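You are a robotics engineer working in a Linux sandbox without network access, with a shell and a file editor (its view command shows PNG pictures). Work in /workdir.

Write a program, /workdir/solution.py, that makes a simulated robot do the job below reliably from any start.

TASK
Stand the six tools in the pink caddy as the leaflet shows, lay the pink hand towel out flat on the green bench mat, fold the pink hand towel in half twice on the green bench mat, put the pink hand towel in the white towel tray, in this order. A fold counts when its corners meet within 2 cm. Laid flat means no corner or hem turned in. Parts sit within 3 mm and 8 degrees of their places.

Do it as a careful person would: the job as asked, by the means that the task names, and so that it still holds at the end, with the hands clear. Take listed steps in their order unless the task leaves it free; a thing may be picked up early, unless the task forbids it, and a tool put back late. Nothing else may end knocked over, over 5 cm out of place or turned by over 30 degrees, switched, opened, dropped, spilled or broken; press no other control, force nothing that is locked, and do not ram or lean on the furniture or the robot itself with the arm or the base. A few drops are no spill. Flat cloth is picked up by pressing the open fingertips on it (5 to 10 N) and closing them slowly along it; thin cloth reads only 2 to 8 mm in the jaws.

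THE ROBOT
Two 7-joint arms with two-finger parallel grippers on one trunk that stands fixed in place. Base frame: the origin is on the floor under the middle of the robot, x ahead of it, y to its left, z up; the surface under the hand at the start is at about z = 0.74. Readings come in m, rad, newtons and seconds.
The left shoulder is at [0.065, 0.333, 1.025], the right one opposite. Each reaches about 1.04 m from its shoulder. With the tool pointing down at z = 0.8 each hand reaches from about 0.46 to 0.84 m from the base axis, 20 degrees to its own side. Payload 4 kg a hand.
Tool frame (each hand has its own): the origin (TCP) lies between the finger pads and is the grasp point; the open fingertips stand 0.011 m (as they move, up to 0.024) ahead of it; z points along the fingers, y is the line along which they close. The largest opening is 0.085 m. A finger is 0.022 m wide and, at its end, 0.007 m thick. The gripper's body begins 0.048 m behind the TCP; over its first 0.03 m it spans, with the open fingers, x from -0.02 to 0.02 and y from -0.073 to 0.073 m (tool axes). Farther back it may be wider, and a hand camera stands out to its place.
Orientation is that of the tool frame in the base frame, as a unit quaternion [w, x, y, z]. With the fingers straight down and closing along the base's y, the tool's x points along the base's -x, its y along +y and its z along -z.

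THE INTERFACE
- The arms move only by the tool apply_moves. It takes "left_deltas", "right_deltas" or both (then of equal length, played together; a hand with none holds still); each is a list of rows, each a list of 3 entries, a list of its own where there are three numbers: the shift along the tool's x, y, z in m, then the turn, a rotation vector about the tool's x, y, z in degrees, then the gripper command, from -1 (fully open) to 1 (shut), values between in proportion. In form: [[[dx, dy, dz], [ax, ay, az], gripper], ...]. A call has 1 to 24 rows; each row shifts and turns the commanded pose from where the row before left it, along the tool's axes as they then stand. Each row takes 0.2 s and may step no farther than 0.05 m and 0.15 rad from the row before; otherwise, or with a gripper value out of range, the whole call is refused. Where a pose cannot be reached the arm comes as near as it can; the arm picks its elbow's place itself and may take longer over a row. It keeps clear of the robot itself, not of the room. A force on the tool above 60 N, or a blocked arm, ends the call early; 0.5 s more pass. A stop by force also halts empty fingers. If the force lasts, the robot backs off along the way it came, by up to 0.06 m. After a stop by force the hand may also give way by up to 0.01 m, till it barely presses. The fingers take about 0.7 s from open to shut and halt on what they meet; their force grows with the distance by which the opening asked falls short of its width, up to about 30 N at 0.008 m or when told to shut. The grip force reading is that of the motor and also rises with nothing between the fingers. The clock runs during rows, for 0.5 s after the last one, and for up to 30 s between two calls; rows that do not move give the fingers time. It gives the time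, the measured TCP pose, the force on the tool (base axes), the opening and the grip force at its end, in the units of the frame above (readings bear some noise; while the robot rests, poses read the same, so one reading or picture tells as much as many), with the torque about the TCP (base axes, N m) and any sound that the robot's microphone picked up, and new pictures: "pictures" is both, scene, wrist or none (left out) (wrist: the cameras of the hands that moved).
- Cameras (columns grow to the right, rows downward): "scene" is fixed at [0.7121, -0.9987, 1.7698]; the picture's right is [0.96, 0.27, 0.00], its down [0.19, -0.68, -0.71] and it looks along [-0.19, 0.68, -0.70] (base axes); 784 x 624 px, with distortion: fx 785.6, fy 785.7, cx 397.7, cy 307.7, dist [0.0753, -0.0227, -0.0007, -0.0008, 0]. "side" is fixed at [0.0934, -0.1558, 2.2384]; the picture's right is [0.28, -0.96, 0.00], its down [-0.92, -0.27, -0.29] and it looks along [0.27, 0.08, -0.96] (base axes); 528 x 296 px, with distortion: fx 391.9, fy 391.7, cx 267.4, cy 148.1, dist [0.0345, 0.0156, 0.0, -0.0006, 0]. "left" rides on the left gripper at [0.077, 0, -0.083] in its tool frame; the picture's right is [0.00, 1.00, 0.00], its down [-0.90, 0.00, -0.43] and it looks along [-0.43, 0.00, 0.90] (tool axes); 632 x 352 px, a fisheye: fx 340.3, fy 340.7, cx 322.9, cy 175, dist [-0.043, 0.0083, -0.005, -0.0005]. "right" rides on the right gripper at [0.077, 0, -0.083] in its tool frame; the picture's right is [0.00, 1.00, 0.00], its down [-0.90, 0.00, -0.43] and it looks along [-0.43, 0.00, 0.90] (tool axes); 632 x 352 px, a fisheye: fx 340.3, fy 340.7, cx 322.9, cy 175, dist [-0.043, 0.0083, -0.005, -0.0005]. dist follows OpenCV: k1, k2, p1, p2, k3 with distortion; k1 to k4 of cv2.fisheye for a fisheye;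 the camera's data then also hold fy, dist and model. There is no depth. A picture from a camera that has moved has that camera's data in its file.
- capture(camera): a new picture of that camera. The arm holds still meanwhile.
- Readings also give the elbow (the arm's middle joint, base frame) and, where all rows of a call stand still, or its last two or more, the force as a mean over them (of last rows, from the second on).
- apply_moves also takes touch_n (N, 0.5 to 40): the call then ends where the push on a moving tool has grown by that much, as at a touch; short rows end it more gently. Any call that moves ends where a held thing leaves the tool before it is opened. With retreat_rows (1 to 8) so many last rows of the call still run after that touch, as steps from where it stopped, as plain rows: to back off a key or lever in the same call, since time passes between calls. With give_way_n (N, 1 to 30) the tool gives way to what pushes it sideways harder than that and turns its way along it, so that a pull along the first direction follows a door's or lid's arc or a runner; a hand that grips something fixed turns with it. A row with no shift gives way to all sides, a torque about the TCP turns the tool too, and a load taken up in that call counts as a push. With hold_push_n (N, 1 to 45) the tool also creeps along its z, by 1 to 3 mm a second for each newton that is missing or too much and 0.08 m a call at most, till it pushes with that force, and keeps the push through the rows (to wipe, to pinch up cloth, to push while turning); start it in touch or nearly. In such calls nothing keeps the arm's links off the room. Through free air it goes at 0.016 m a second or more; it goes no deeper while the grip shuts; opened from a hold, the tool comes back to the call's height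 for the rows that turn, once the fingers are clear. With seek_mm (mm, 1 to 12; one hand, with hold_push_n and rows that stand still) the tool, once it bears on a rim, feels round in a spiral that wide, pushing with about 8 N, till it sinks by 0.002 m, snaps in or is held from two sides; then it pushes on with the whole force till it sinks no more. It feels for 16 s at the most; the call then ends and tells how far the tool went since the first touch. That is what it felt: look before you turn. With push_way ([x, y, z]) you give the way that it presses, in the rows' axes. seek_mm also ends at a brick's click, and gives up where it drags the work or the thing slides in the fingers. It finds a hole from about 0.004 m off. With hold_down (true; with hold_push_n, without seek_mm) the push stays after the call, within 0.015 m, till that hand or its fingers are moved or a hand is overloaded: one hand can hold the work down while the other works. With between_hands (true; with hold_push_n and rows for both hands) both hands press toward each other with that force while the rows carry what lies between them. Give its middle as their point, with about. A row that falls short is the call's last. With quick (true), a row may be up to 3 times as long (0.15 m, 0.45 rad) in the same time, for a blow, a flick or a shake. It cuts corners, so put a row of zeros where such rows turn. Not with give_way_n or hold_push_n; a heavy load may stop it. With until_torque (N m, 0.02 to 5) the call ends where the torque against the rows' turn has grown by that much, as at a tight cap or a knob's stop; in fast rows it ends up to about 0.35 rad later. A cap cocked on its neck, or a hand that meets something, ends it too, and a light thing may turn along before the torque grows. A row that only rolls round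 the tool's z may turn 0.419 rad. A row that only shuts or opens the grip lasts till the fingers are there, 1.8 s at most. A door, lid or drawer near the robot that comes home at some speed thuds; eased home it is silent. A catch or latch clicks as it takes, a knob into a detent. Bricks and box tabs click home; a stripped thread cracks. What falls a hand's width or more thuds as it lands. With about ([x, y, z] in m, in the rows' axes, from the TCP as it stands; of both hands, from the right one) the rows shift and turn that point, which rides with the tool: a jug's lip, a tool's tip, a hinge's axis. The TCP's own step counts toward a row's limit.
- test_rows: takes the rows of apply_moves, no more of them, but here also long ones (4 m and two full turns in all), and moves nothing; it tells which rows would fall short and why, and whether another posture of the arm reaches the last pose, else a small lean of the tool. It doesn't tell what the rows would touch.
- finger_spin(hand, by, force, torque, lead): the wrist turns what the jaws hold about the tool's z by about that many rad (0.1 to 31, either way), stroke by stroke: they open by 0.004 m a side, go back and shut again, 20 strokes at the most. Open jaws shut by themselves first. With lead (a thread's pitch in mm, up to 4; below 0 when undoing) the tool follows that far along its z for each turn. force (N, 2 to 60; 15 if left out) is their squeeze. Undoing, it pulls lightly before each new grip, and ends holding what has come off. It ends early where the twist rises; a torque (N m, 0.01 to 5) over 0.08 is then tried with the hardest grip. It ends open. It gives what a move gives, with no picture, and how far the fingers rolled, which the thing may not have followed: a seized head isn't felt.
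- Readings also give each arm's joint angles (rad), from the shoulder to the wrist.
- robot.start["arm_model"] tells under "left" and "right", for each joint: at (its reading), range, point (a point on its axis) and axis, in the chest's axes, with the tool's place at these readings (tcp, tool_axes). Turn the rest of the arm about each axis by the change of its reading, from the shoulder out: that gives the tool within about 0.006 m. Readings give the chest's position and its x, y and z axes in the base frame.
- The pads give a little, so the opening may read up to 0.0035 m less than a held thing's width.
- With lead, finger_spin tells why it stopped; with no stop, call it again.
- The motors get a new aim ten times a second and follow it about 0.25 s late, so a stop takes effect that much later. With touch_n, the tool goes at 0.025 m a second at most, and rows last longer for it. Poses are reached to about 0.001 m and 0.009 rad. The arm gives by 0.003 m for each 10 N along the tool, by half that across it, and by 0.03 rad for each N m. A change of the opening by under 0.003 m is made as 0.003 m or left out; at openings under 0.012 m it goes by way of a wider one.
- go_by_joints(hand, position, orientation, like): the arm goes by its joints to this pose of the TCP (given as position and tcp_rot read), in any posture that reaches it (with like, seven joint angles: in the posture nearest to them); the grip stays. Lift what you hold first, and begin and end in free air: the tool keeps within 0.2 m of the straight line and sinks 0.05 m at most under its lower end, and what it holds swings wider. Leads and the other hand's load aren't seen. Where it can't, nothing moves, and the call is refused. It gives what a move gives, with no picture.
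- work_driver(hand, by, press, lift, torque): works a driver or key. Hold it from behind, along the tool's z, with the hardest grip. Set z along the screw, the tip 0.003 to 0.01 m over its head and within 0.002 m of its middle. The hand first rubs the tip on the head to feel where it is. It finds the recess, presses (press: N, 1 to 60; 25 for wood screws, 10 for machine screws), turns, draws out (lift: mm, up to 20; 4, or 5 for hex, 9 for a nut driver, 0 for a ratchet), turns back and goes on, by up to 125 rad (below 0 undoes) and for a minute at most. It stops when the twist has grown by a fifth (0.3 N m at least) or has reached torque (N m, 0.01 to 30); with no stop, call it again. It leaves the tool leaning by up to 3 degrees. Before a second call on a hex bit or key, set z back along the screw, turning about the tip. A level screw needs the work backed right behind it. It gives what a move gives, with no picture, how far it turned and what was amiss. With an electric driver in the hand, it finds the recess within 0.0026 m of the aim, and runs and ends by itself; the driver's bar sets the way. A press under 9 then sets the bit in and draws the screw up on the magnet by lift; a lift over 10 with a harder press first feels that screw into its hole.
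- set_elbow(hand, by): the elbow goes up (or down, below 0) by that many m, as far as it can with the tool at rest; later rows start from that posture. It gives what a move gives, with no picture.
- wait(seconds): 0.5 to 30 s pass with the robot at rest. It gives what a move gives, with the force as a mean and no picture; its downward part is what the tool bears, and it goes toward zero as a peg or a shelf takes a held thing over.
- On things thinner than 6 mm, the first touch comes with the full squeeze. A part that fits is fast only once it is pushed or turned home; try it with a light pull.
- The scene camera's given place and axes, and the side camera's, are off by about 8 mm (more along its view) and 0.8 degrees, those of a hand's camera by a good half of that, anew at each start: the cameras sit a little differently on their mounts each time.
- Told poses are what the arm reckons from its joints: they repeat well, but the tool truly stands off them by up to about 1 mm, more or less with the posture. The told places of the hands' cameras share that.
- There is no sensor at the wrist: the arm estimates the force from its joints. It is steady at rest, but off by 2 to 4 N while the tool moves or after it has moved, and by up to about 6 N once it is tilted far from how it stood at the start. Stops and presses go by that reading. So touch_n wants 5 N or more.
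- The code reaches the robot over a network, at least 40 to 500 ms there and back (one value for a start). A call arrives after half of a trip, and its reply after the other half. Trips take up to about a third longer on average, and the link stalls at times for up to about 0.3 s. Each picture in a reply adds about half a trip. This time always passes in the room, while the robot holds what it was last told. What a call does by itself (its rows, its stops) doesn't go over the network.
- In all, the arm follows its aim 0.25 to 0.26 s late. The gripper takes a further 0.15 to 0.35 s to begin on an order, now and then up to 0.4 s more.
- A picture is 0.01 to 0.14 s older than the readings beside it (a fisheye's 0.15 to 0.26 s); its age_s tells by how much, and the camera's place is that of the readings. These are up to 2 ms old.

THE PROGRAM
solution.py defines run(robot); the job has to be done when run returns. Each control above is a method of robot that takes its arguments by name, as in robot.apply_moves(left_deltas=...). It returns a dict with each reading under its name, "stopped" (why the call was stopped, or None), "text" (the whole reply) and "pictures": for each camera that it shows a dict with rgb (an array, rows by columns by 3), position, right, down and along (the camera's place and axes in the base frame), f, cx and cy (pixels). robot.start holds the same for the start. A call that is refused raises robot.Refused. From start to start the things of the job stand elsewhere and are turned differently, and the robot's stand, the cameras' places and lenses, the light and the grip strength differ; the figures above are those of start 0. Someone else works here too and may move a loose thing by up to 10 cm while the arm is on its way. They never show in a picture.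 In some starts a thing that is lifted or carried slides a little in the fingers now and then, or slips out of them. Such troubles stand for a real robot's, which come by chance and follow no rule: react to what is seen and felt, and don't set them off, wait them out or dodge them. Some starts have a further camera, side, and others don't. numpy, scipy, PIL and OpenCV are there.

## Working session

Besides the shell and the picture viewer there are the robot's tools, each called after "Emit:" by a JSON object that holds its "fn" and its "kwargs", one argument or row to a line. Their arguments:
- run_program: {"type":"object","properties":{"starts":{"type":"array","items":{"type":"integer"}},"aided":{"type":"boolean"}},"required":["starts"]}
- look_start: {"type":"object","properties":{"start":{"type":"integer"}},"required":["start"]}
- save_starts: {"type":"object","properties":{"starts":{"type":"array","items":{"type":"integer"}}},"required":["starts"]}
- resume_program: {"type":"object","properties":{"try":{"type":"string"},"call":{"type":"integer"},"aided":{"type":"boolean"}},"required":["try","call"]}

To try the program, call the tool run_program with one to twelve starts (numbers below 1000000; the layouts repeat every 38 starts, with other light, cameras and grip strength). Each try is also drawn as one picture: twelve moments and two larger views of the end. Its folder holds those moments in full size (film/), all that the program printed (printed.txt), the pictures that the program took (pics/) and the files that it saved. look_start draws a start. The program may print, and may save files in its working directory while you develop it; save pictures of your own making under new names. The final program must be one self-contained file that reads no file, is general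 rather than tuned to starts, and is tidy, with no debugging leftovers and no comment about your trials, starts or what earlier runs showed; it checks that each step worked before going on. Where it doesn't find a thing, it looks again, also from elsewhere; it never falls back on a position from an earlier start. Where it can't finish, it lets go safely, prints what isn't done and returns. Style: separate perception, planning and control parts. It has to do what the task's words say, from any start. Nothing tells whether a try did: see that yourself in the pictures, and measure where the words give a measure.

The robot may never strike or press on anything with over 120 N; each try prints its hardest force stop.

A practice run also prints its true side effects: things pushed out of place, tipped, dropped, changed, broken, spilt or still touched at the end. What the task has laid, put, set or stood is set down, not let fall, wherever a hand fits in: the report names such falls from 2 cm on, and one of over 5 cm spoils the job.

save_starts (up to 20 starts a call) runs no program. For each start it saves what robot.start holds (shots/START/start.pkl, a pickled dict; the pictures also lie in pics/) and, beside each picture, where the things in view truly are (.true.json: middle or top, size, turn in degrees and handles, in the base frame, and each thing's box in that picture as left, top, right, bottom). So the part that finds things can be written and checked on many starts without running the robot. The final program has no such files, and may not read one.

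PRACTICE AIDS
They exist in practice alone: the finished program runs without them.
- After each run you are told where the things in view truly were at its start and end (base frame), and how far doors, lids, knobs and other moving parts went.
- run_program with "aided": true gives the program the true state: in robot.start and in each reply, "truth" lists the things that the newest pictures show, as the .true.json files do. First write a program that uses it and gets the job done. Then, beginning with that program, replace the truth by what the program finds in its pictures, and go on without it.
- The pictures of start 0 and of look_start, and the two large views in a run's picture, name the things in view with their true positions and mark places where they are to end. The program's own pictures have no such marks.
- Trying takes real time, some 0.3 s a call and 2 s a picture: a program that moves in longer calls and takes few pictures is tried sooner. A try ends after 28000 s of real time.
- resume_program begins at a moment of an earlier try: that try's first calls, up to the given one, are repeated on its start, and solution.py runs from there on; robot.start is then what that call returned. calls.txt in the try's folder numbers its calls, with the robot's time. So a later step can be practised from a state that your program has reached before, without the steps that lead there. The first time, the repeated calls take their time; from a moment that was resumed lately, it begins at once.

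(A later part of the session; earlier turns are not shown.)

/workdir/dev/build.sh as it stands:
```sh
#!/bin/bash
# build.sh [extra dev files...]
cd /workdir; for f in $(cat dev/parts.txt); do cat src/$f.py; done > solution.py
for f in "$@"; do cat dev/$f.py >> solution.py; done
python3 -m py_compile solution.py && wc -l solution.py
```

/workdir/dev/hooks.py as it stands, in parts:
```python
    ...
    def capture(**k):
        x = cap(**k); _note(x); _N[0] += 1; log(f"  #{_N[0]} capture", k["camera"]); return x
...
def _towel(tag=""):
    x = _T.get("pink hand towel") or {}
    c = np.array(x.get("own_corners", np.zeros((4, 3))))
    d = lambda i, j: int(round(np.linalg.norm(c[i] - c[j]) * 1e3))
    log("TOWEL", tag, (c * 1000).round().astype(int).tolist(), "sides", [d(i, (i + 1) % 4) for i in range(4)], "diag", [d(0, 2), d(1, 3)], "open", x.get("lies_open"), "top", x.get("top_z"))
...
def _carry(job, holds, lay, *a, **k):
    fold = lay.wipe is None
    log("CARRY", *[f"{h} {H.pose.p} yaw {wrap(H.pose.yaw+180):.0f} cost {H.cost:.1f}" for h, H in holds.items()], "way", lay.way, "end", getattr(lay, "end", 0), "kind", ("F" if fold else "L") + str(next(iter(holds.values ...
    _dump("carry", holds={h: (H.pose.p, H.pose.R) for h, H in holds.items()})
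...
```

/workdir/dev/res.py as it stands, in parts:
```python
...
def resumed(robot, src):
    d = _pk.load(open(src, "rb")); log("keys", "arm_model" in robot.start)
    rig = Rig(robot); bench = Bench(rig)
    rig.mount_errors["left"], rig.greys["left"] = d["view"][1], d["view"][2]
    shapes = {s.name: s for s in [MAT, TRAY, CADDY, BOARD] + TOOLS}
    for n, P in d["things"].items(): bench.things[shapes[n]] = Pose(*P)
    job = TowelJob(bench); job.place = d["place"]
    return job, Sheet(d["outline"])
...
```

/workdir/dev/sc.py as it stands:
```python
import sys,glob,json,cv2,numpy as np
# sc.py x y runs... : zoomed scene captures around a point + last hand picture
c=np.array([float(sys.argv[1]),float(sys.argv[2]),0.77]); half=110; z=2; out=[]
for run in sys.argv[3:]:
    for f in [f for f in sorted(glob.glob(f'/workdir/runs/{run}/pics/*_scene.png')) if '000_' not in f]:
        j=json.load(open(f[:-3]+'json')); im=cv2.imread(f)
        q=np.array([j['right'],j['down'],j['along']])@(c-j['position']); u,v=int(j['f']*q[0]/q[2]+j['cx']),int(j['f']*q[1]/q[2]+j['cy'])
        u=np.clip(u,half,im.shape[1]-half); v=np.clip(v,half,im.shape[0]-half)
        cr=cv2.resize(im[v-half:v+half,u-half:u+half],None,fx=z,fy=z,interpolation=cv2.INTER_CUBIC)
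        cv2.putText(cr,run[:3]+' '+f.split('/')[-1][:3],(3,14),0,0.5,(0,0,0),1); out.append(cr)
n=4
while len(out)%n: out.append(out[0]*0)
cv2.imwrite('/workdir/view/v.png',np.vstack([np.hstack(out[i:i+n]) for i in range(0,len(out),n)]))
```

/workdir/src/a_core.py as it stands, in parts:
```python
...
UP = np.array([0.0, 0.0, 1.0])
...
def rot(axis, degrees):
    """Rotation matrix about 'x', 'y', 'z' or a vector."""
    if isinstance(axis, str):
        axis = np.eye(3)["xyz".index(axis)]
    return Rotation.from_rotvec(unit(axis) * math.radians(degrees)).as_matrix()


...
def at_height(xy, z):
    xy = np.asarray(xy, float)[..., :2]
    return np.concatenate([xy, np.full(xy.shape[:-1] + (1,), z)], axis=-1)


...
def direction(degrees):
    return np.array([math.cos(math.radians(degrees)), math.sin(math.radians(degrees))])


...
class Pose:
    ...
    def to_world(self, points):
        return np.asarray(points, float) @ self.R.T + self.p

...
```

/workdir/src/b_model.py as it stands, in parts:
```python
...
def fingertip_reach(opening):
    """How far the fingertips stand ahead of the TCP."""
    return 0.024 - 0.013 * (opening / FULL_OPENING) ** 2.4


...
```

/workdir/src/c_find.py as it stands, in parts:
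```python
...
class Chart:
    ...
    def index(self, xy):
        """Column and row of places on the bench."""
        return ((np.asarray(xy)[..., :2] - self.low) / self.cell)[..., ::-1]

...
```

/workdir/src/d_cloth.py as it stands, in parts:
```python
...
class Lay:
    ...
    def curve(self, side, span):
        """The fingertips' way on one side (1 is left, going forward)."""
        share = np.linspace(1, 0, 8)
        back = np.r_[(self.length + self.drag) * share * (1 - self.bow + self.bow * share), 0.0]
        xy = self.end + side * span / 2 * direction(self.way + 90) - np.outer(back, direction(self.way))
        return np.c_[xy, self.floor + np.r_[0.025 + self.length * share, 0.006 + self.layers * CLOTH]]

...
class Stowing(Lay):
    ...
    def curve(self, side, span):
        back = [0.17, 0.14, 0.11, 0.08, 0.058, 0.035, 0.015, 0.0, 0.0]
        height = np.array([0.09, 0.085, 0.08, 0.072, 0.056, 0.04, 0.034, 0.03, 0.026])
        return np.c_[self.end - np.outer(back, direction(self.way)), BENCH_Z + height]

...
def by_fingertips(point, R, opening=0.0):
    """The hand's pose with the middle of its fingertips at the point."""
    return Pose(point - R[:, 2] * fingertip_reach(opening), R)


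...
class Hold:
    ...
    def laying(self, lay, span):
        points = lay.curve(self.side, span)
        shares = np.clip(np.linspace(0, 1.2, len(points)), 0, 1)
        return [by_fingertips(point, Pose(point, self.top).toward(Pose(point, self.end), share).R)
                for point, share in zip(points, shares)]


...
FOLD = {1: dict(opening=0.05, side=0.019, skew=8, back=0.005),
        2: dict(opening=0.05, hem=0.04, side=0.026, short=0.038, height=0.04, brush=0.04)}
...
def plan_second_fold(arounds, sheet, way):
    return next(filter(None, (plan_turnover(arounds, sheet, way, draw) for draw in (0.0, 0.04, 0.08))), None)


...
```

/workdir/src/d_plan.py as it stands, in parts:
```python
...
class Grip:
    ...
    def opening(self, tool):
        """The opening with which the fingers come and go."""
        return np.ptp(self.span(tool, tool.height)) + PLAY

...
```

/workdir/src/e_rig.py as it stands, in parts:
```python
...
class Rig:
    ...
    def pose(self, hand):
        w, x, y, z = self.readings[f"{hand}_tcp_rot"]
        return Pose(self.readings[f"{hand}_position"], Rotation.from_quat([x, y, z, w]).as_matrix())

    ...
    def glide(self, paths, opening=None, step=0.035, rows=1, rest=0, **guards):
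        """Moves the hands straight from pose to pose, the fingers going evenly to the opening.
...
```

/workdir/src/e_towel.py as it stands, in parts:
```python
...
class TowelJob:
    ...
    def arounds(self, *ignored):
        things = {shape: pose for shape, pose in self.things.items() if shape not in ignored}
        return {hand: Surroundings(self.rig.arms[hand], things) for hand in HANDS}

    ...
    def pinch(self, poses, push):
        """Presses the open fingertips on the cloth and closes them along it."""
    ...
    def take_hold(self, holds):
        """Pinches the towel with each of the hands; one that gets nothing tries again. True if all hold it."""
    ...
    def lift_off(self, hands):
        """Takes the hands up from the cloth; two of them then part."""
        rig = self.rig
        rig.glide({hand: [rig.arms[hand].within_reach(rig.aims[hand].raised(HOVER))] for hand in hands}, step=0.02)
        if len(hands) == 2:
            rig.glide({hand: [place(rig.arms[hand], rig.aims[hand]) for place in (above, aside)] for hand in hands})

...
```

View /workdir/view/v.png

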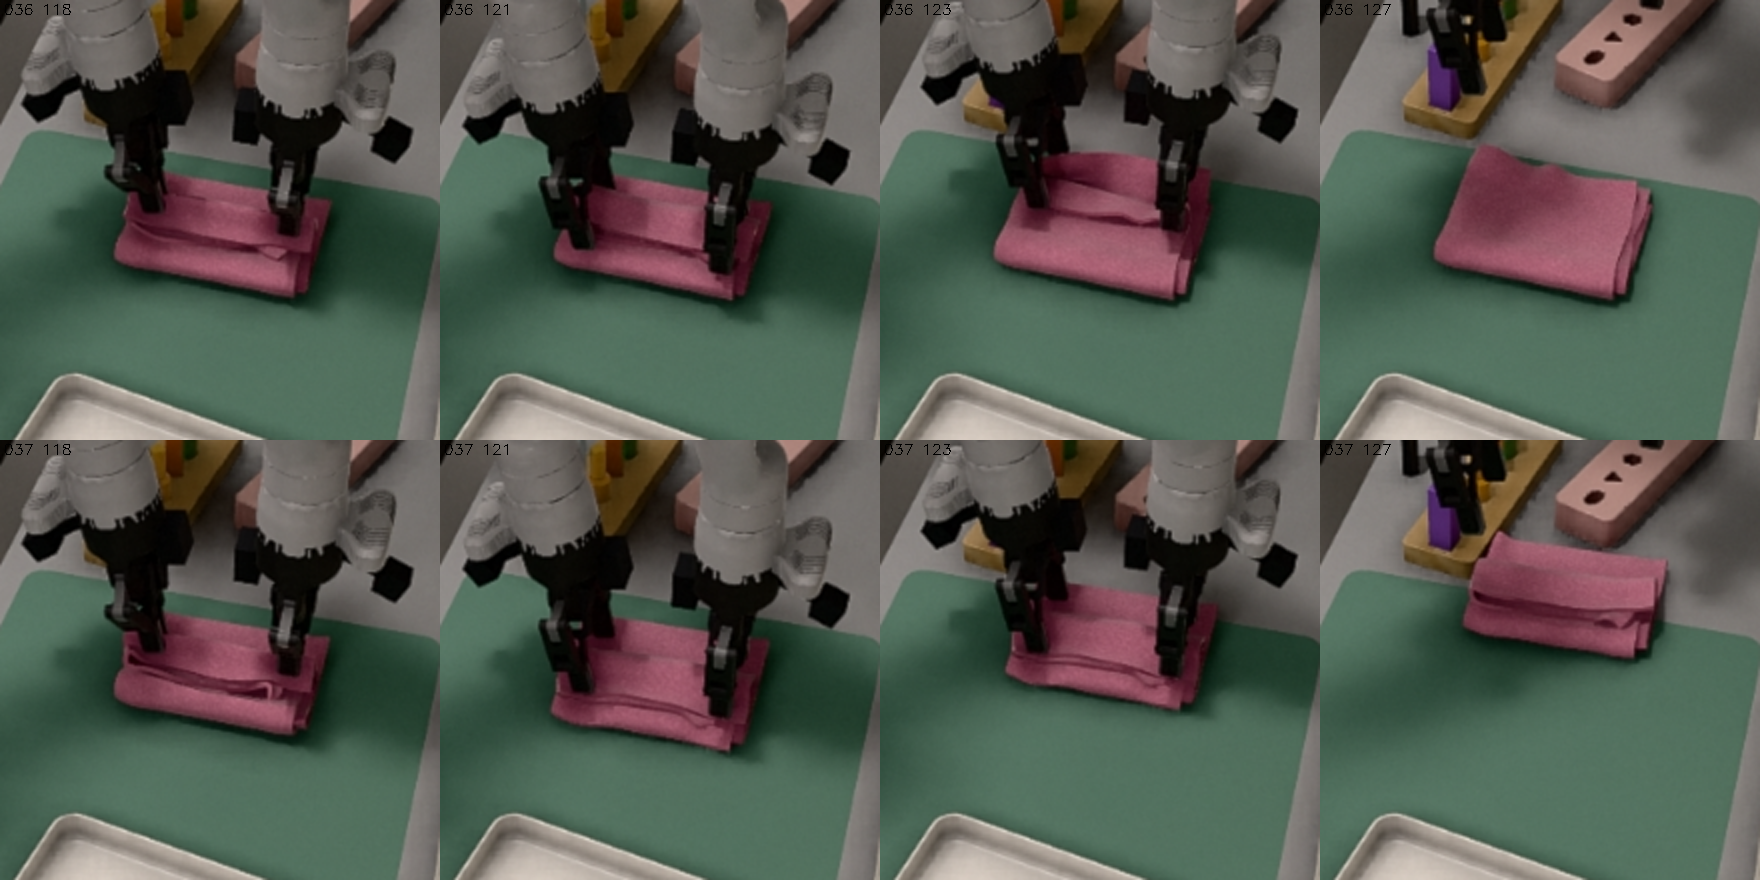

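```bash
cd /workdir && cat > dev/x5.py <<'P'

_PICS = 1
def fold(job, plan, steps, tilt):
    holds, lay = plan; rig = job.rig; U = at_height(direction(lay.way), 0)
    _carry(job, holds, lay); _FILM[0] = 1
    lean = rot(at_height(direction(lay.way + 90), 0.0), -tilt)
    for H in holds.values():
        w = H.pinch.opening
        tip = H.pose.to_world(UP * fingertip_reach(w))
        H.pose = by_fingertips(tip - 0.002 * UP, lean @ H.pose.R, w)
    job.take_hold(holds)
    rig.robot.capture(camera="scene")
    rig.glide({hand: hold.laying(lay, lay.span) for hand, hold in holds.items()}, step=0.018)
    rig.robot.capture(camera="scene")
    ends = {n: lay.curve(H.side, 0)[-1] for n, H in holds.items()}
    for ahead, up, w, rows in steps:
        rig.glide({n: [by_fingertips(ends[n] + (ahead * U + up * UP), H.end, w)] for n, H in holds.items()}, w, rows=rows, rest=2 if abs(w - rig.opening["left"]) > 0.003 else 0)
        _towel("step")
        if steps.index((ahead, up, w, rows)) in (0,): rig.robot.capture(camera="scene")
    job.lift_off(holds); rig.robot.capture(camera="scene"); _towel("look")
S = [(0.005, 0, 0.03, 2), (0.045, -0.005, 0.03, 5), (0.06, 0.01, 0.03, 3)]
V = {38: (8, dict(hem=0.02, height=0.035, short=0.03), S),
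     39: (8, dict(hem=0.006, height=0.035, short=0.03), S)}
def run(robot):
    job, sheet = resumed(robot, "/workdir/runs/029_start0/d020_towel.pkl")
    tilt, k, steps = V[_RUN]; FOLD[2].update(k)
    fold(job, plan_second_fold(job.arounds(), sheet, 90), steps, tilt)
P
dev/build.sh hooks film res x5
```

```text
2413 solution.py
```

Emit:
{"fn": "resume_program", "kwargs": {
  "try": "029_start0",
  "call": 77,
  "aided": true
}}

```text
start 0: the program ran to its end; ended at 257 s after 19 calls; force stops 0; side effects: none; picture: runs/038_start0/film.png
truly, at the start (base frame, m): manicure caddy middle [0.533, 0.343, 0.76], turned -109.0 degrees; almond oil bottle middle [0.381, 0.247, 0.784], turned -99.0 degrees; shine block middle [0.368, 0.167, 0.789], turned -99.0 degrees; glass nail file middle [0.375, 0.206, 0.806], turned -99.0 degrees; dusting brush middle [0.293, 0.296, 0.789], turned 137.0 degrees; corrector pen middle [0.39, 0.287, 0.8], turned -99.0 degrees; balm stick middle [0.395, 0.327, 0.781], turned -99.0 degrees; pink hand towel middle [0.462, -0.126, 0.759], its own corners [[0.44, -0.096, 0.743], [0.394, -0.217, 0.743], [0.635, -0.175, 0.743], [0.504, 0.025, 0.745]], 44% lying open; green bench mat top [0.488, -0.07, 0.74], turned -90.0 degrees; towel tray top [0.527, -0.32, 0.744], turned -100.0 degrees; left manicure caddy parts board middle [0.385, 0.267, 0.752], turned -99.0 degrees; white towel tray middle [0.527, -0.32, 0.755], turned -100.0 degrees
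truly, at the end (base frame, m): manicure caddy middle [0.533, 0.343, 0.76], turned -109.0 degrees; almond oil bottle middle [0.381, 0.247, 0.784], turned -99.0 degrees; shine block middle [0.368, 0.167, 0.789], turned -99.0 degrees; glass nail file middle [0.375, 0.206, 0.806], turned -99.0 degrees; dusting brush middle [0.293, 0.296, 0.789], turned 137.0 degrees; corrector pen middle [0.39, 0.287, 0.8], turned -99.0 degrees; balm stick middle [0.395, 0.327, 0.781], turned -99.0 degrees; pink hand towel middle [0.505, 0.025, 0.752], its own corners [[0.586, 0.09, 0.743], [0.581, 0.079, 0.77], [0.59, 0.094, 0.759], [0.596, 0.092, 0.751]], 28% lying open; green bench mat top [0.488, -0.07, 0.74], turned -90.0 degrees; towel tray top [0.527, -0.32, 0.744], turned -100.0 degrees; left manicure caddy parts board middle [0.385, 0.267, 0.752], turned -99.0 degrees; manicure caddy leaflet middle [0.824, -0.155, 0.873], turned -88.0 degrees; white towel tray middle [0.527, -0.32, 0.755], turned -100.0 degrees
```

Emit:
{"fn": "resume_program", "kwargs": {
  "try": "029_start0",
  "call": 77,
  "aided": true
}}

```text
start 0: the program crashed; ended at 215 s after 0 calls; force stops 0; side effects: none; picture: runs/039_start0/film.png
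truly, at the start (base frame, m): manicure caddy middle [0.533, 0.343, 0.76], turned -109.0 degrees; almond oil bottle middle [0.381, 0.247, 0.784], turned -99.0 degrees; shine block middle [0.368, 0.167, 0.789], turned -99.0 degrees; glass nail file middle [0.375, 0.206, 0.806], turned -99.0 degrees; dusting brush middle [0.293, 0.296, 0.789], turned 137.0 degrees; corrector pen middle [0.39, 0.287, 0.8], turned -99.0 degrees; balm stick middle [0.395, 0.327, 0.781], turned -99.0 degrees; pink hand towel middle [0.462, -0.126, 0.759], its own corners [[0.44, -0.096, 0.743], [0.394, -0.217, 0.743], [0.635, -0.175, 0.743], [0.504, 0.025, 0.745]], 44% lying open; green bench mat top [0.488, -0.07, 0.74], turned -90.0 degrees; towel tray top [0.527, -0.32, 0.744], turned -100.0 degrees; left manicure caddy parts board middle [0.385, 0.267, 0.752], turned -99.0 degrees; white towel tray middle [0.527, -0.32, 0.755], turned -100.0 degrees
truly, at the end (base frame, m): manicure caddy middle [0.533, 0.343, 0.76], turned -109.0 degrees; almond oil bottle middle [0.381, 0.247, 0.784], turned -99.0 degrees; shine block middle [0.368, 0.167, 0.789], turned -99.0 degrees; glass nail file middle [0.375, 0.206, 0.806], turned -99.0 degrees; dusting brush middle [0.293, 0.296, 0.789], turned 137.0 degrees; corrector pen middle [0.39, 0.287, 0.8], turned -99.0 degrees; balm stick middle [0.395, 0.327, 0.781], turned -99.0 degrees; pink hand towel middle [0.506, -0.03, 0.746], its own corners [[0.583, 0.109, 0.743], [0.585, -0.17, 0.743], [0.592, -0.165, 0.753], [0.593, 0.111, 0.753]], 51% lying open; green bench mat top [0.488, -0.07, 0.74], turned -90.0 degrees; towel tray top [0.527, -0.32, 0.744], turned -100.0 degrees; white towel tray middle [0.527, -0.32, 0.755], turned -100.0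 degrees
Traceback (most recent call last):
  File "solution.py", line 2413, in run
    fold(job, plan_second_fold(job.arounds(), sheet, 90), steps, tilt)
    ~~~~^^^^^^^^^^^^^^^^^^^^^^^^^^^^^^^^^^^^^^^^^^^^^^^^^^^^^^^^^^^^^^
  File "solution.py", line 2390, in fold
    holds, lay = plan; rig = job.rig; U = at_height(direction(lay.way), 0)
    ^^^^^^^^^^
TypeError: cannot unpack non-iterable NoneType object
```

```bash
cd /workdir && for r in 038 039; do grep  "TOWEL\|#[5-9] \|#1[01] " runs/${r}_start0/log.txt | cut -c14-250; done; python dev/sc.py 0.5 -0.03 038_start0 039_start0
```

```text
  #5 apply 3  | l [0.5701, -0.1483, 0.7781] e=[-0.3  0.2 -0.1] [-0.1 -0.   0.2] F=[-0.5, 0.3, -1.0] w=0.0504 gf=0.0 | r [0.4408, -0.1504, 0.7796] e=[ 0.  -0.7 -0.4] [ 0.1  0.1 -0.1] F=[0.4, 0.9, -0.4] w=0.0504 gf=0.0  
  #6 apply 5 {'touch_n': 10} | l [0.5707, -0.1489, 0.7645] e=[ 0.3 -0.4  2.3] [-0.4  0.2  0.2] F=[-0.6, -1.1, 1.6] w=0.0504 gf=0.8 | r [0.4408, -0.1503, 0.7663] e=[ 0.  -0.6  2.3] [ 0.2 -0.   0. ] F=[0.5, 1.3, 7.0] w=0.0508 gf=1.7  
  #7 apply 5 {'hold_push_n': 8} | l [0.5707, -0.1497, 0.764] e=[ 0.3 -1.2  1.8] [-0.5  0.2  0.3] F=[-1.6, -1.0, 7.2] w=0.0513 gf=2.4 | r [0.4408, -0.1507, 0.766] e=[ 0. -1.  2.] [ 0.3 -0.1 -0.1] F=[1.1, 0.6, 8.7] w=0.0513 gf=2.2  
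  #8 apply 5 {'hold_push_n': 8} | l [0.571, -0.1474, 0.7689] e=[0. 0. 0.] [0. 0. 0.] F=[-0.7, 1.5, 8.8] w=0.0115 gf=29.6 | r [0.4411, -0.1485, 0.7687] e=[0. 0. 0.] [0. 0. 0.] F=[0.6, 2.2, 8.8] w=0.0136 gf=25.6  
  #9 apply 5  | l [0.5706, -0.1481, 0.7714] e=[0. 0. 0.] [0. 0. 0.] F=[-1.0, 1.4, 3.8] w=0.0099 gf=26.3 | r [0.4401, -0.1501, 0.7733] e=[0. 0. 0.] [0. 0. 0.] F=[1.7, 0.5, 0.0] w=0.0131 gf=23.9  
  #10 capture scene
TOWEL hang [[585, 91, 743], [584, -149, 747], [587, -150, 771], [595, 93, 753]] sides [240, 24, 244, 14] diag [243, 242] open 0.47 top 0.771
  #11 apply 19  | l [0.5683, 0.0411, 0.7958] e=[0. 0. 0.] [0. 0. 0.] F=[-1.3, -1.9, -1.1] w=0.0092 gf=23.4 | r [0.4371, 0.0388, 0.7977] e=[-0.4  0.1 -0.8] [ 0.1 -0.1 -0.3] F=[2.0, 0.5, 0.6] w=0.0131 gf=24.2  
TOWEL laid [[586, 90, 743], [582, 38, 772], [584, 39, 797], [595, 92, 753]] sides [60, 25, 70, 14] diag [74, 59] open 0.27 top 0.797
TOWEL step [[586, 90, 743], [580, 34, 790], [589, 45, 796], [595, 92, 753]] sides [73, 15, 64, 14] diag [70, 70] open 0.27 top 0.796
TOWEL step [[586, 90, 743], [581, 79, 771], [590, 93, 764], [596, 92, 751]] sides [30, 18, 14, 13] diag [22, 28] open 0.28 top 0.783
TOWEL step [[586, 90, 743], [581, 79, 771], [590, 94, 760], [596, 92, 751]] sides [30, 21, 11, 13] diag [18, 28] open 0.28 top 0.782
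TOWEL look [[586, 90, 743], [581, 79, 770], [590, 94, 759], [596, 92, 751]] sides [30, 21, 10, 13] diag [17, 27] open 0.28 top 0.783
```

View /workdir/view/v.png

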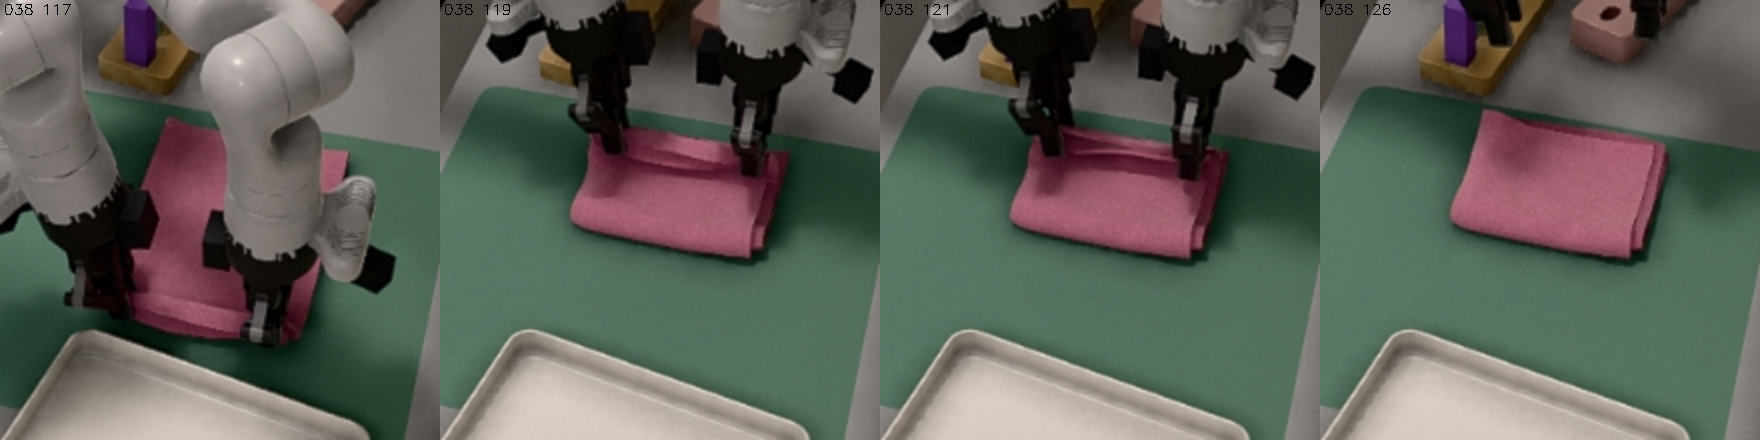

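```bash
cd /workdir && cp -r src src_bak_hang && cat dev/ed.py dev/all.sh dev/t12.py dev/st.py dev/skip.py dev/var.py dev/tf.py; cat src/a_core.py
```

```text
def sub(f,a,b,n=1):
    f='/workdir/'+(f if '/' in f else f'src/{f}.py'); s=open(f).read(); assert s.count(a)>=1,(f,a); open(f,'w').write(s.replace(a,b) if n==0 else s.replace(a,b,n))
def cut(f,a,b,new):
    f='/workdir/'+(f if '/' in f else f'src/{f}.py'); s=open(f).read(); i=s.index(a); j=s.index(b,i) if b else len(s); open(f,'w').write(s[:i]+new+s[j:])
#!/bin/bash
cd /workdir; (timeout 570 python3 $1 $(seq 0 2 27) > /tmp/a.txt 2>&1 &  timeout 570 python3 $1 $(seq 1 2 27) > /tmp/b.txt 2>&1; wait); sort -n /tmp/a.txt /tmp/b.txt | cut -c1-${2:-260}
exec(open('/workdir/dev/L.py').read())
def poly(c):
    c=at_height(c,0); return points_along(c,np.roll(c,-1,0),0.002)[0][:,:2]
def desc(p): return 'NONE' if p is None else ' '.join(f"{h[0]}{wrap(H.pose.yaw+180):.0f}c{H.cost:.1f}" for h,H in p[0].items())+f" w{p[1].way:.0f}"
for s in (map(int,sys.argv[1:]) if sys.argv[1:] else range(28)):
    T=truth(s); W=true_world(T); D=load(s); A={h:ArmModel(D,h) for h in HANDS}; t0=time.time()
    for t in TOOLS: W[t]=socket(t,CADDY,W[CADDY])
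    ar={h:Surroundings(A[h],W) for h in HANDS}; pl=plan_spread_place(W)
    at={h:Surroundings(A[h],{k:v for k,v in W.items() if k is not TRAY}) for h in HANDS}
    R=rot('z',pl[1])[:2,:2]; sq=Sheet(poly(pl[0]+box(.357,.278)@R.T)); out=[]
    r=plan_folding(ar,sq)
    if r:
        p,second=r; f=p[1]; mid=f.end-(f.length-.089)*direction(f.way)
        h=sheet_at(mid,f.way,.178,.288); p2=plan_second_fold(ar,h,second); dr=float((np.mean([x.pinch.point for x in p2[0].values()],0)-(p2[1].starts[1]+p2[1].starts[-1])/2)@direction(second)) if p2 else 0
        out=[desc(p)+' x%.2f'%mid[0],desc(p2)+' d%.2f'%dr,desc(plan_stowing(at,sheet_at(mid+(.07-dr)*direction(second),second,.14,.178),second+180,W[TRAY]))]
    print(s,W[MAT].p[:2].round(2),' | '.join(out),f"{time.time()-t0:.0f}s",flush=True)
import sys,re,glob,ast,numpy as np
V='-v' in sys.argv
def fmt(v): return '%+d,%+d'%tuple(np.round(v))
for f in sorted(sum([glob.glob(f'/workdir/runs/{p}/log.txt') for p in sys.argv[1:]],[]),key=lambda f:int(f.split('start')[-1].split('/')[0].split('_')[0])):
    out=[]; kind=''; order=None; g=''; pend=False
    for l in open(f):
        if 'CARRY' in l:
            way=float(l.split(' way ')[1].split()[0]); kind=l.split()[-1]; out.append('|%s w%d'%(kind,round(way)))
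            u=np.array([np.cos(np.radians(way)),np.sin(np.radians(way))]); M=np.array([u,[-u[1],u[0]]])
        m=re.findall(r' w=([0-9.]+)',l)
        if pend and m: out.append('g'+'/'.join('%.0f'%(float(x)*1e3) for x in m)); pend=False
        if 'hold_push' in l and m and float(m[0])<0.03: pend=True
        if 'left the' in l: out.append('SLIP')
        if 'tool passed' in l: out.append('FORCE')
        if 'SETBACK' in l: out.append('['+l.split('SETBACK')[1].strip()[:50]+']')
        if 'VERDICT' in l: out.append('<'+l.split('VERDICT')[1].strip()[:60]+'>')
        if 'TOWEL' in l:
            c=np.array(ast.literal_eval(re.search(r'\[\[.*?\]\]',l).group()),float); o=l.split(' open ')[1].split()[0]; tag=l.split('TOWEL')[1].split()[0]
            if tag=='hang':
                if kind=='F1': rear=np.argsort(c[:,:2]@u)[:2]; rear=sorted(rear,key=lambda i:-c[i,:2]@M[1]); tops=rear
                if kind=='F2' : i=int(np.argmin([c[t,:2]@u for t in tops])); order=[3-tops[1-i],tops[1-i],tops[i],3-tops[i]]
            if tag!='look' and not V: continue
            if tag!='look': o=tag[:2]
            if kind=='F1' and tag!='hang': out.append(f"{o} L{fmt(M@(c[tops[0]]-c[3-tops[0]])[:2])} R{fmt(M@(c[tops[1]]-c[3-tops[1]])[:2])}")
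            elif kind in('F2','L4') and order and not(kind=='F2' and tag=='hang'):
                h=max(np.linalg.norm(a[:2]-b[:2]) for a in c for b in c)
                out.append(f"{o} "+' '.join(fmt(M@(c[i]-c[order[0]])[:2]) for i in order[1:])+f" ={h:.0f} ^{float(l.split()[-1])*1000-740:.0f}")
            elif tag=='look': out.append(o)
    print(f.split('/')[-2][9:],' '.join(out).replace('|L1 ','|'))

def _skip(self):
    self.bench.park(other(self.hand)); self.find_holders(); self.calibrate()
    for tool in TOOLS:
        x = _T.get(tool.name)
        if x and not x["tilt"]: self.things[tool] = upright(x["centre"], x["foot_top_z"][0], x["yaw"])
CaddyJob.run = _skip

import os as _os
VAR = int(_os.getcwd().split("start")[-1].split("_")[0]) // 38
log("NOTE variant", VAR)
if VAR == 1: FOLD[1].update(height=0.028, brush=0.045); FOLD[2].update(height=0.032, opening=0.06, hem=0.045, short=0.042); STOW.update(aside=0.035)
if VAR == 2: FOLD[1].update(shift=0.015); FOLD[2].update(height=0.044, brush=0.05); STOW.update(opening=0.08, inset=0.06)
exec(open('/workdir/dev/tw.py').read().split("if __name__")[0])
def zoom(run,d,res=0.001,W=300,H=260):
    v=mkview(d['view']); t=d['truth']['pink hand towel']; o=np.r_[np.array(t['centre'][:2])+[H*res/2,W*res/2],0.75]
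    im=ortho(v,o,[0,-1,0],[-1,0,0],W,H,res); f=lambda c:(int((o[1]-c[1])/res),int((o[0]-c[0])/res))
    for k,c in enumerate(t['own_corners']): cv2.circle(im,f(c),2,(0,255,255),1); cv2.putText(im,str(k),(f(c)[0]+3,f(c)[1]),0,0.35,(255,255,0),1)
    cv2.putText(im,f"{run[4:]} #{d['n']}",(3,12),0,0.45,(0,0,0),1); return im
if __name__=='__main__':
    n=int(sys.argv[1]); save([zoom(r,d) for r in sys.argv[2:] for d in list(towels(r))[-n:]],6 if n!=4 else 4)
"""Fills the manicure caddy, then spreads the hand towel, folds it twice and puts it in the tray.

The file has four parts: models of the things, perception (pictures to poses), planning (poses to
grasps and arm postures) and control (moves, and the checked steps of the job).
"""
import functools
import itertools
import math
from dataclasses import dataclass, field

import cv2
import numpy as np
from scipy import ndimage
from scipy.optimize import least_squares
from scipy.spatial.transform import Rotation

# ======================================================================================
# Geometry
# ======================================================================================

HANDS = ("left", "right")
UP = np.array([0.0, 0.0, 1.0])
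TOOL_DOWN = np.diag([-1.0, 1.0, -1.0])


def rot(axis, degrees):
    """Rotation matrix about 'x', 'y', 'z' or a vector."""
    if isinstance(axis, str):
        axis = np.eye(3)["xyz".index(axis)]
    return Rotation.from_rotvec(unit(axis) * math.radians(degrees)).as_matrix()


def unit(v):
    v = np.asarray(v, float)
    return v / (np.linalg.norm(v, axis=-1, keepdims=True) + 1e-12)


def at_height(xy, z):
    xy = np.asarray(xy, float)[..., :2]
    return np.concatenate([xy, np.full(xy.shape[:-1] + (1,), z)], axis=-1)


def heading(v):
    return math.degrees(math.atan2(v[1], v[0]))


def direction(degrees):
    return np.array([math.cos(math.radians(degrees)), math.sin(math.radians(degrees))])


def wrap(degrees, period=360.0):
    return (degrees + period / 2) % period - period / 2


def hand_axes(yaw, pitch=0.0):
    """Fingers down, turned by yaw; a pitch above 0 points them toward the camera's side."""
    return rot("z", yaw) @ TOOL_DOWN @ rot("y", pitch)


class Pose:
    """A rigid placement: position p and axes R."""

    def __init__(self, p, R=None):
        self.p = np.array(p, float)
        self.R = np.eye(3) if R is None else np.array(R, float)

    def __matmul__(self, other):
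        return Pose(self.p + self.R @ other.p, self.R @ other.R)

    def inverse(self):
        return Pose(-self.R.T @ self.p, self.R.T)

    def to_world(self, points):
        return np.asarray(points, float) @ self.R.T + self.p

    def to_local(self, points):
        return (np.asarray(points, float) - self.p) @ self.R

    def shifted(self, by):
        return Pose(self.p + by, self.R)

    def raised(self, by):
        return self.shifted(UP * by)

    def nudged(self, twist):
        """Shifted by twist[:3] and turned by twist[3:], both along its own axes."""
        return self @ Pose(twist[:3], Rotation.from_rotvec(twist[3:]).as_matrix())

    def turn_to(self, other):
        return Rotation.from_matrix(self.R.T @ other.R).as_rotvec()

    def toward(self, other, share):
        turn = Rotation.from_rotvec(self.turn_to(other) * share).as_matrix()
        return Pose(self.p + (other.p - self.p) * share, self.R @ turn)

    @property
    def yaw(self):
        return heading(self.R[:, 0])


def upright(xy, z, yaw):
    return Pose(at_height(xy, z), rot("z", yaw))


class Setback(Exception):
    """A step did not work out."""


class NoWay(Setback):
    """A hand cannot get to a place; it has not moved."""
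```

```bash
cd /workdir && cat src/d_plan.py | sed -n 1,170p
```

```text
# ---------------------------------------------------------------- keeping clear

AMPLE = 0.03
CEILING = BENCH_Z + CADDY_FLOOR + max(tool.height for tool in TOOLS) + 0.025
ORIGIN = Pose(np.zeros(3))


def lowest(load, pose):
    """The height of the lowest point of a load (shapes with their poses in the hand's frame)."""
    return min((pose @ place).to_world(shape.wireframe)[:, 2].min() for shape, place in load.items())


def gap_between(shape, pose, other, other_pose):
    """The least distance between two things, up to AMPLE."""
    relative = other_pose.inverse() @ pose
    points = relative.to_world(shape.wireframe)
    low, high = other.wireframe.min(axis=0) - 0.05, other.wireframe.max(axis=0) + 0.05
    points = points[((points > low) & (points < high)).all(axis=1)]
    if not len(points):
        return AMPLE
    return min(AMPLE, other.gaps(points).min(), shape.gaps(relative.to_local(other.wireframe)).min())


class Surroundings:
    """What one arm has to keep clear of: things, furniture and the other arm."""

    def __init__(self, arm, things, other_arm=None, other_joints=None):
        self.arm, self.mat, self.things = arm, things[MAT], without(things)
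        self.other_balls = other_arm and other_arm.balls(other_joints)
        self.other_hand = other_arm and other_arm.forward(other_joints)[0]

    def fixed_gap(self, points, radii=0.0):
        return min((FURNITURE.gaps(self.mat.to_local(points)) - radii).min(), (ROBOT_STAND.gaps(points) - radii).min())

    def gap(self, pose, load, q=None, ignore=()):
        """The least distance from the hand and its load, and with q from the arm, to anything."""
        gaps = [AMPLE]
        for shape, place in load.items():
            gaps.append(self.fixed_gap((pose @ place).to_world(shape.wireframe)))
            gaps += [gap_between(shape, pose @ place, *thing) for thing in self.things.items() if thing[0] not in ignore]
            if self.other_hand:
                gaps.append(gap_between(shape, pose @ place, gripper(FULL_OPENING), self.other_hand))
        if q is not None:
            centres, radii = self.arm.balls(q)
            gaps.append(self.fixed_gap(centres[4:], radii[4:]))
            if self.other_balls:
                gaps.append(gap_of_balls((centres, radii), self.other_balls))
        return min(gaps)

    def leaflet_gap(self, pose, load):
        return min(LEAFLET_SPACE.gaps(self.mat.to_local((pose @ place).to_world(shape.wireframe))).min()
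                   for shape, place in load.items())

    def ascent(self, pose, load, extra=0.0):
        """Poses that lead from this one up to where the hand and its load pass over everything."""
        rise = CEILING + extra - lowest(load, pose)
        heights = np.linspace(0, rise, math.ceil(rise / 0.025) + 1)[1:] if rise > 0.005 else []
        return [self.arm.within_reach(pose.raised(height)) for height in heights]


def gap_of_balls(first, second):
    distances = np.linalg.norm(first[0][:, None] - second[0][None], axis=-1)
    return (distances - first[1][:, None] - second[1][None]).min()


@dataclass
class Route:
    """Straight moves up, a swing of the joints (or a straight move) to above the goal, straight moves down."""
    up: list
    over: Pose
    posture: np.ndarray
    down: list
    gap: float
    straight: bool


def plan_route(around, start, q, goal, load):
    """The clearest way from the start, with the joints at q, to the goal; None if there is none."""
    arm, best = around.arm, None
    for swing, extra in itertools.product((0.0, 0.5, -0.5), (0.0, 0.04, 0.1)):
        up, down = around.ascent(start, load, extra), ([goal] + around.ascent(goal, load, extra))[::-1]
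        lifted, posture = [q] + (arm.follow(q, up) or []), arm.posture(down[0], swing)
        if posture is None or arm.follow(posture, down[1:]) is None:
            continue
        count = math.ceil(np.abs(posture - lifted[-1]).max() / 0.15) + 2
        gap = AMPLE
        for q_now in np.linspace(lifted[-1], posture, count)[1:]:
            pose = arm.forward(q_now)[0]
            gap = min(gap, around.gap(pose, load, q_now), lowest(load, pose) - BENCH_Z - 0.05,
                      max(around.leaflet_gap(pose, load), 0.0) + 0.008)
        if best is None or gap > best.gap + 0.003:
            best = Route(up, down[0], posture, down[1:], gap, np.abs(posture - lifted[-1]).max() < 0.25)
        if gap > 0.012:
            break
    return best


def plan_journey(around, start, q, goal, load):
    """A clear route to the goal, or two by way of the open air over the mat; else None."""
    def clear(route):
        return route is not None and route.gap > 0.002

    direct = plan_route(around, start, q, goal, load)
    if clear(direct):
        return [direct]
    side = np.sign(around.arm.shoulder[1])
    for y, x, share in itertools.product((0.2, 0.05), (-0.05, 0.05), (0.0, 1.0)):
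        stop = Pose(around.mat.p + [x, side * y, 0.3], start.toward(goal, share).R)
        first = plan_route(around, start, q, stop, load)
        second = plan_route(around, first.over, first.posture, goal, load) if clear(first) else None
        if clear(second):
            return [first, second]
    return None


def plan_look(around, target, yaw, height, pitch=0.0):
    """A hand pose from which its camera sees the target from so high, clear of the fingers."""
    load = {gripper(FULL_OPENING): ORIGIN}
    toward_middle = unit(around.mat.p + [-0.1, 0.1, 0] - at_height(target, BENCH_Z))
    for retreat, lean in itertools.product((0.0, 0.04, 0.08, 0.14, 0.22), (0, 10, -10, 20)):
        R = hand_axes(yaw, pitch + lean)
        ray = R @ rot("y", -17) @ UP
        pose = Pose(at_height(target, BENCH_Z) + ray * height / ray[2] - R @ CAMERA_ON_HAND + retreat * toward_middle, R)
        pose = pose.raised(max(0.0, CEILING - lowest(load, pose)))
        q = around.arm.posture(pose)
        if q is not None and around.arm.joint_margin(q) > 0.1 and q[3] > 0.3:
            if min(around.gap(pose, load, q), around.leaflet_gap(pose, load) + 0.01) > 0.02:
                return pose
    return None


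# ---------------------------------------------------------------- gripping and standing tools

PLAY, PAD_LENGTH = 0.014, 0.025
BEST_MERIT = 0.02


@dataclass
class Grip:
    """The hand's turn and pitch against a tool, and how far from its foot the fingertips end."""
    turn: float
    pitch: float
    height: float

    def span(self, tool, length):
        """How far the tool reaches along the fingers' line, over that length from the fingertips up."""
        pieces = [solid for solid in tool.solids if solid.z1 > self.height and solid.z0 < self.height + length]
        return np.concatenate([solid.corners[:, :2] @ hand_axes(self.turn)[:2, 1] for solid in pieces])

    def width(self, tool):
        return np.ptp(self.span(tool, PAD_LENGTH))

    def opening(self, tool):
        """The opening with which the fingers come and go."""
        return np.ptp(self.span(tool, tool.height)) + PLAY

    def on(self, tool, pose):
        """The hand's pose for this grip on the tool."""
        R, span, width = hand_axes(self.turn, self.pitch), self.span(tool, PAD_LENGTH), self.width(tool)
        tips = np.array([[x, y, fingertip_reach(width)] for x in (-0.011, 0.011) for y in (-width / 2, width / 2)])
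        hand = pose @ Pose(R[:, 1] * (span.max() + span.min()) / 2 + UP * (self.height - (tips @ R[2]).min()), R)
        return hand.raised(max(0.0, BENCH_Z + 0.001 - hand.to_world(tips)[:, 2].min()))


def approach_merit(around, pose, opening, plumb, watched, carried=None):
    """How good it is to come down to this pose: room on the way, and a free view of the watched points.

    The last stretch, as long as plumb, has to be straight down. None if the pose will not do.
```

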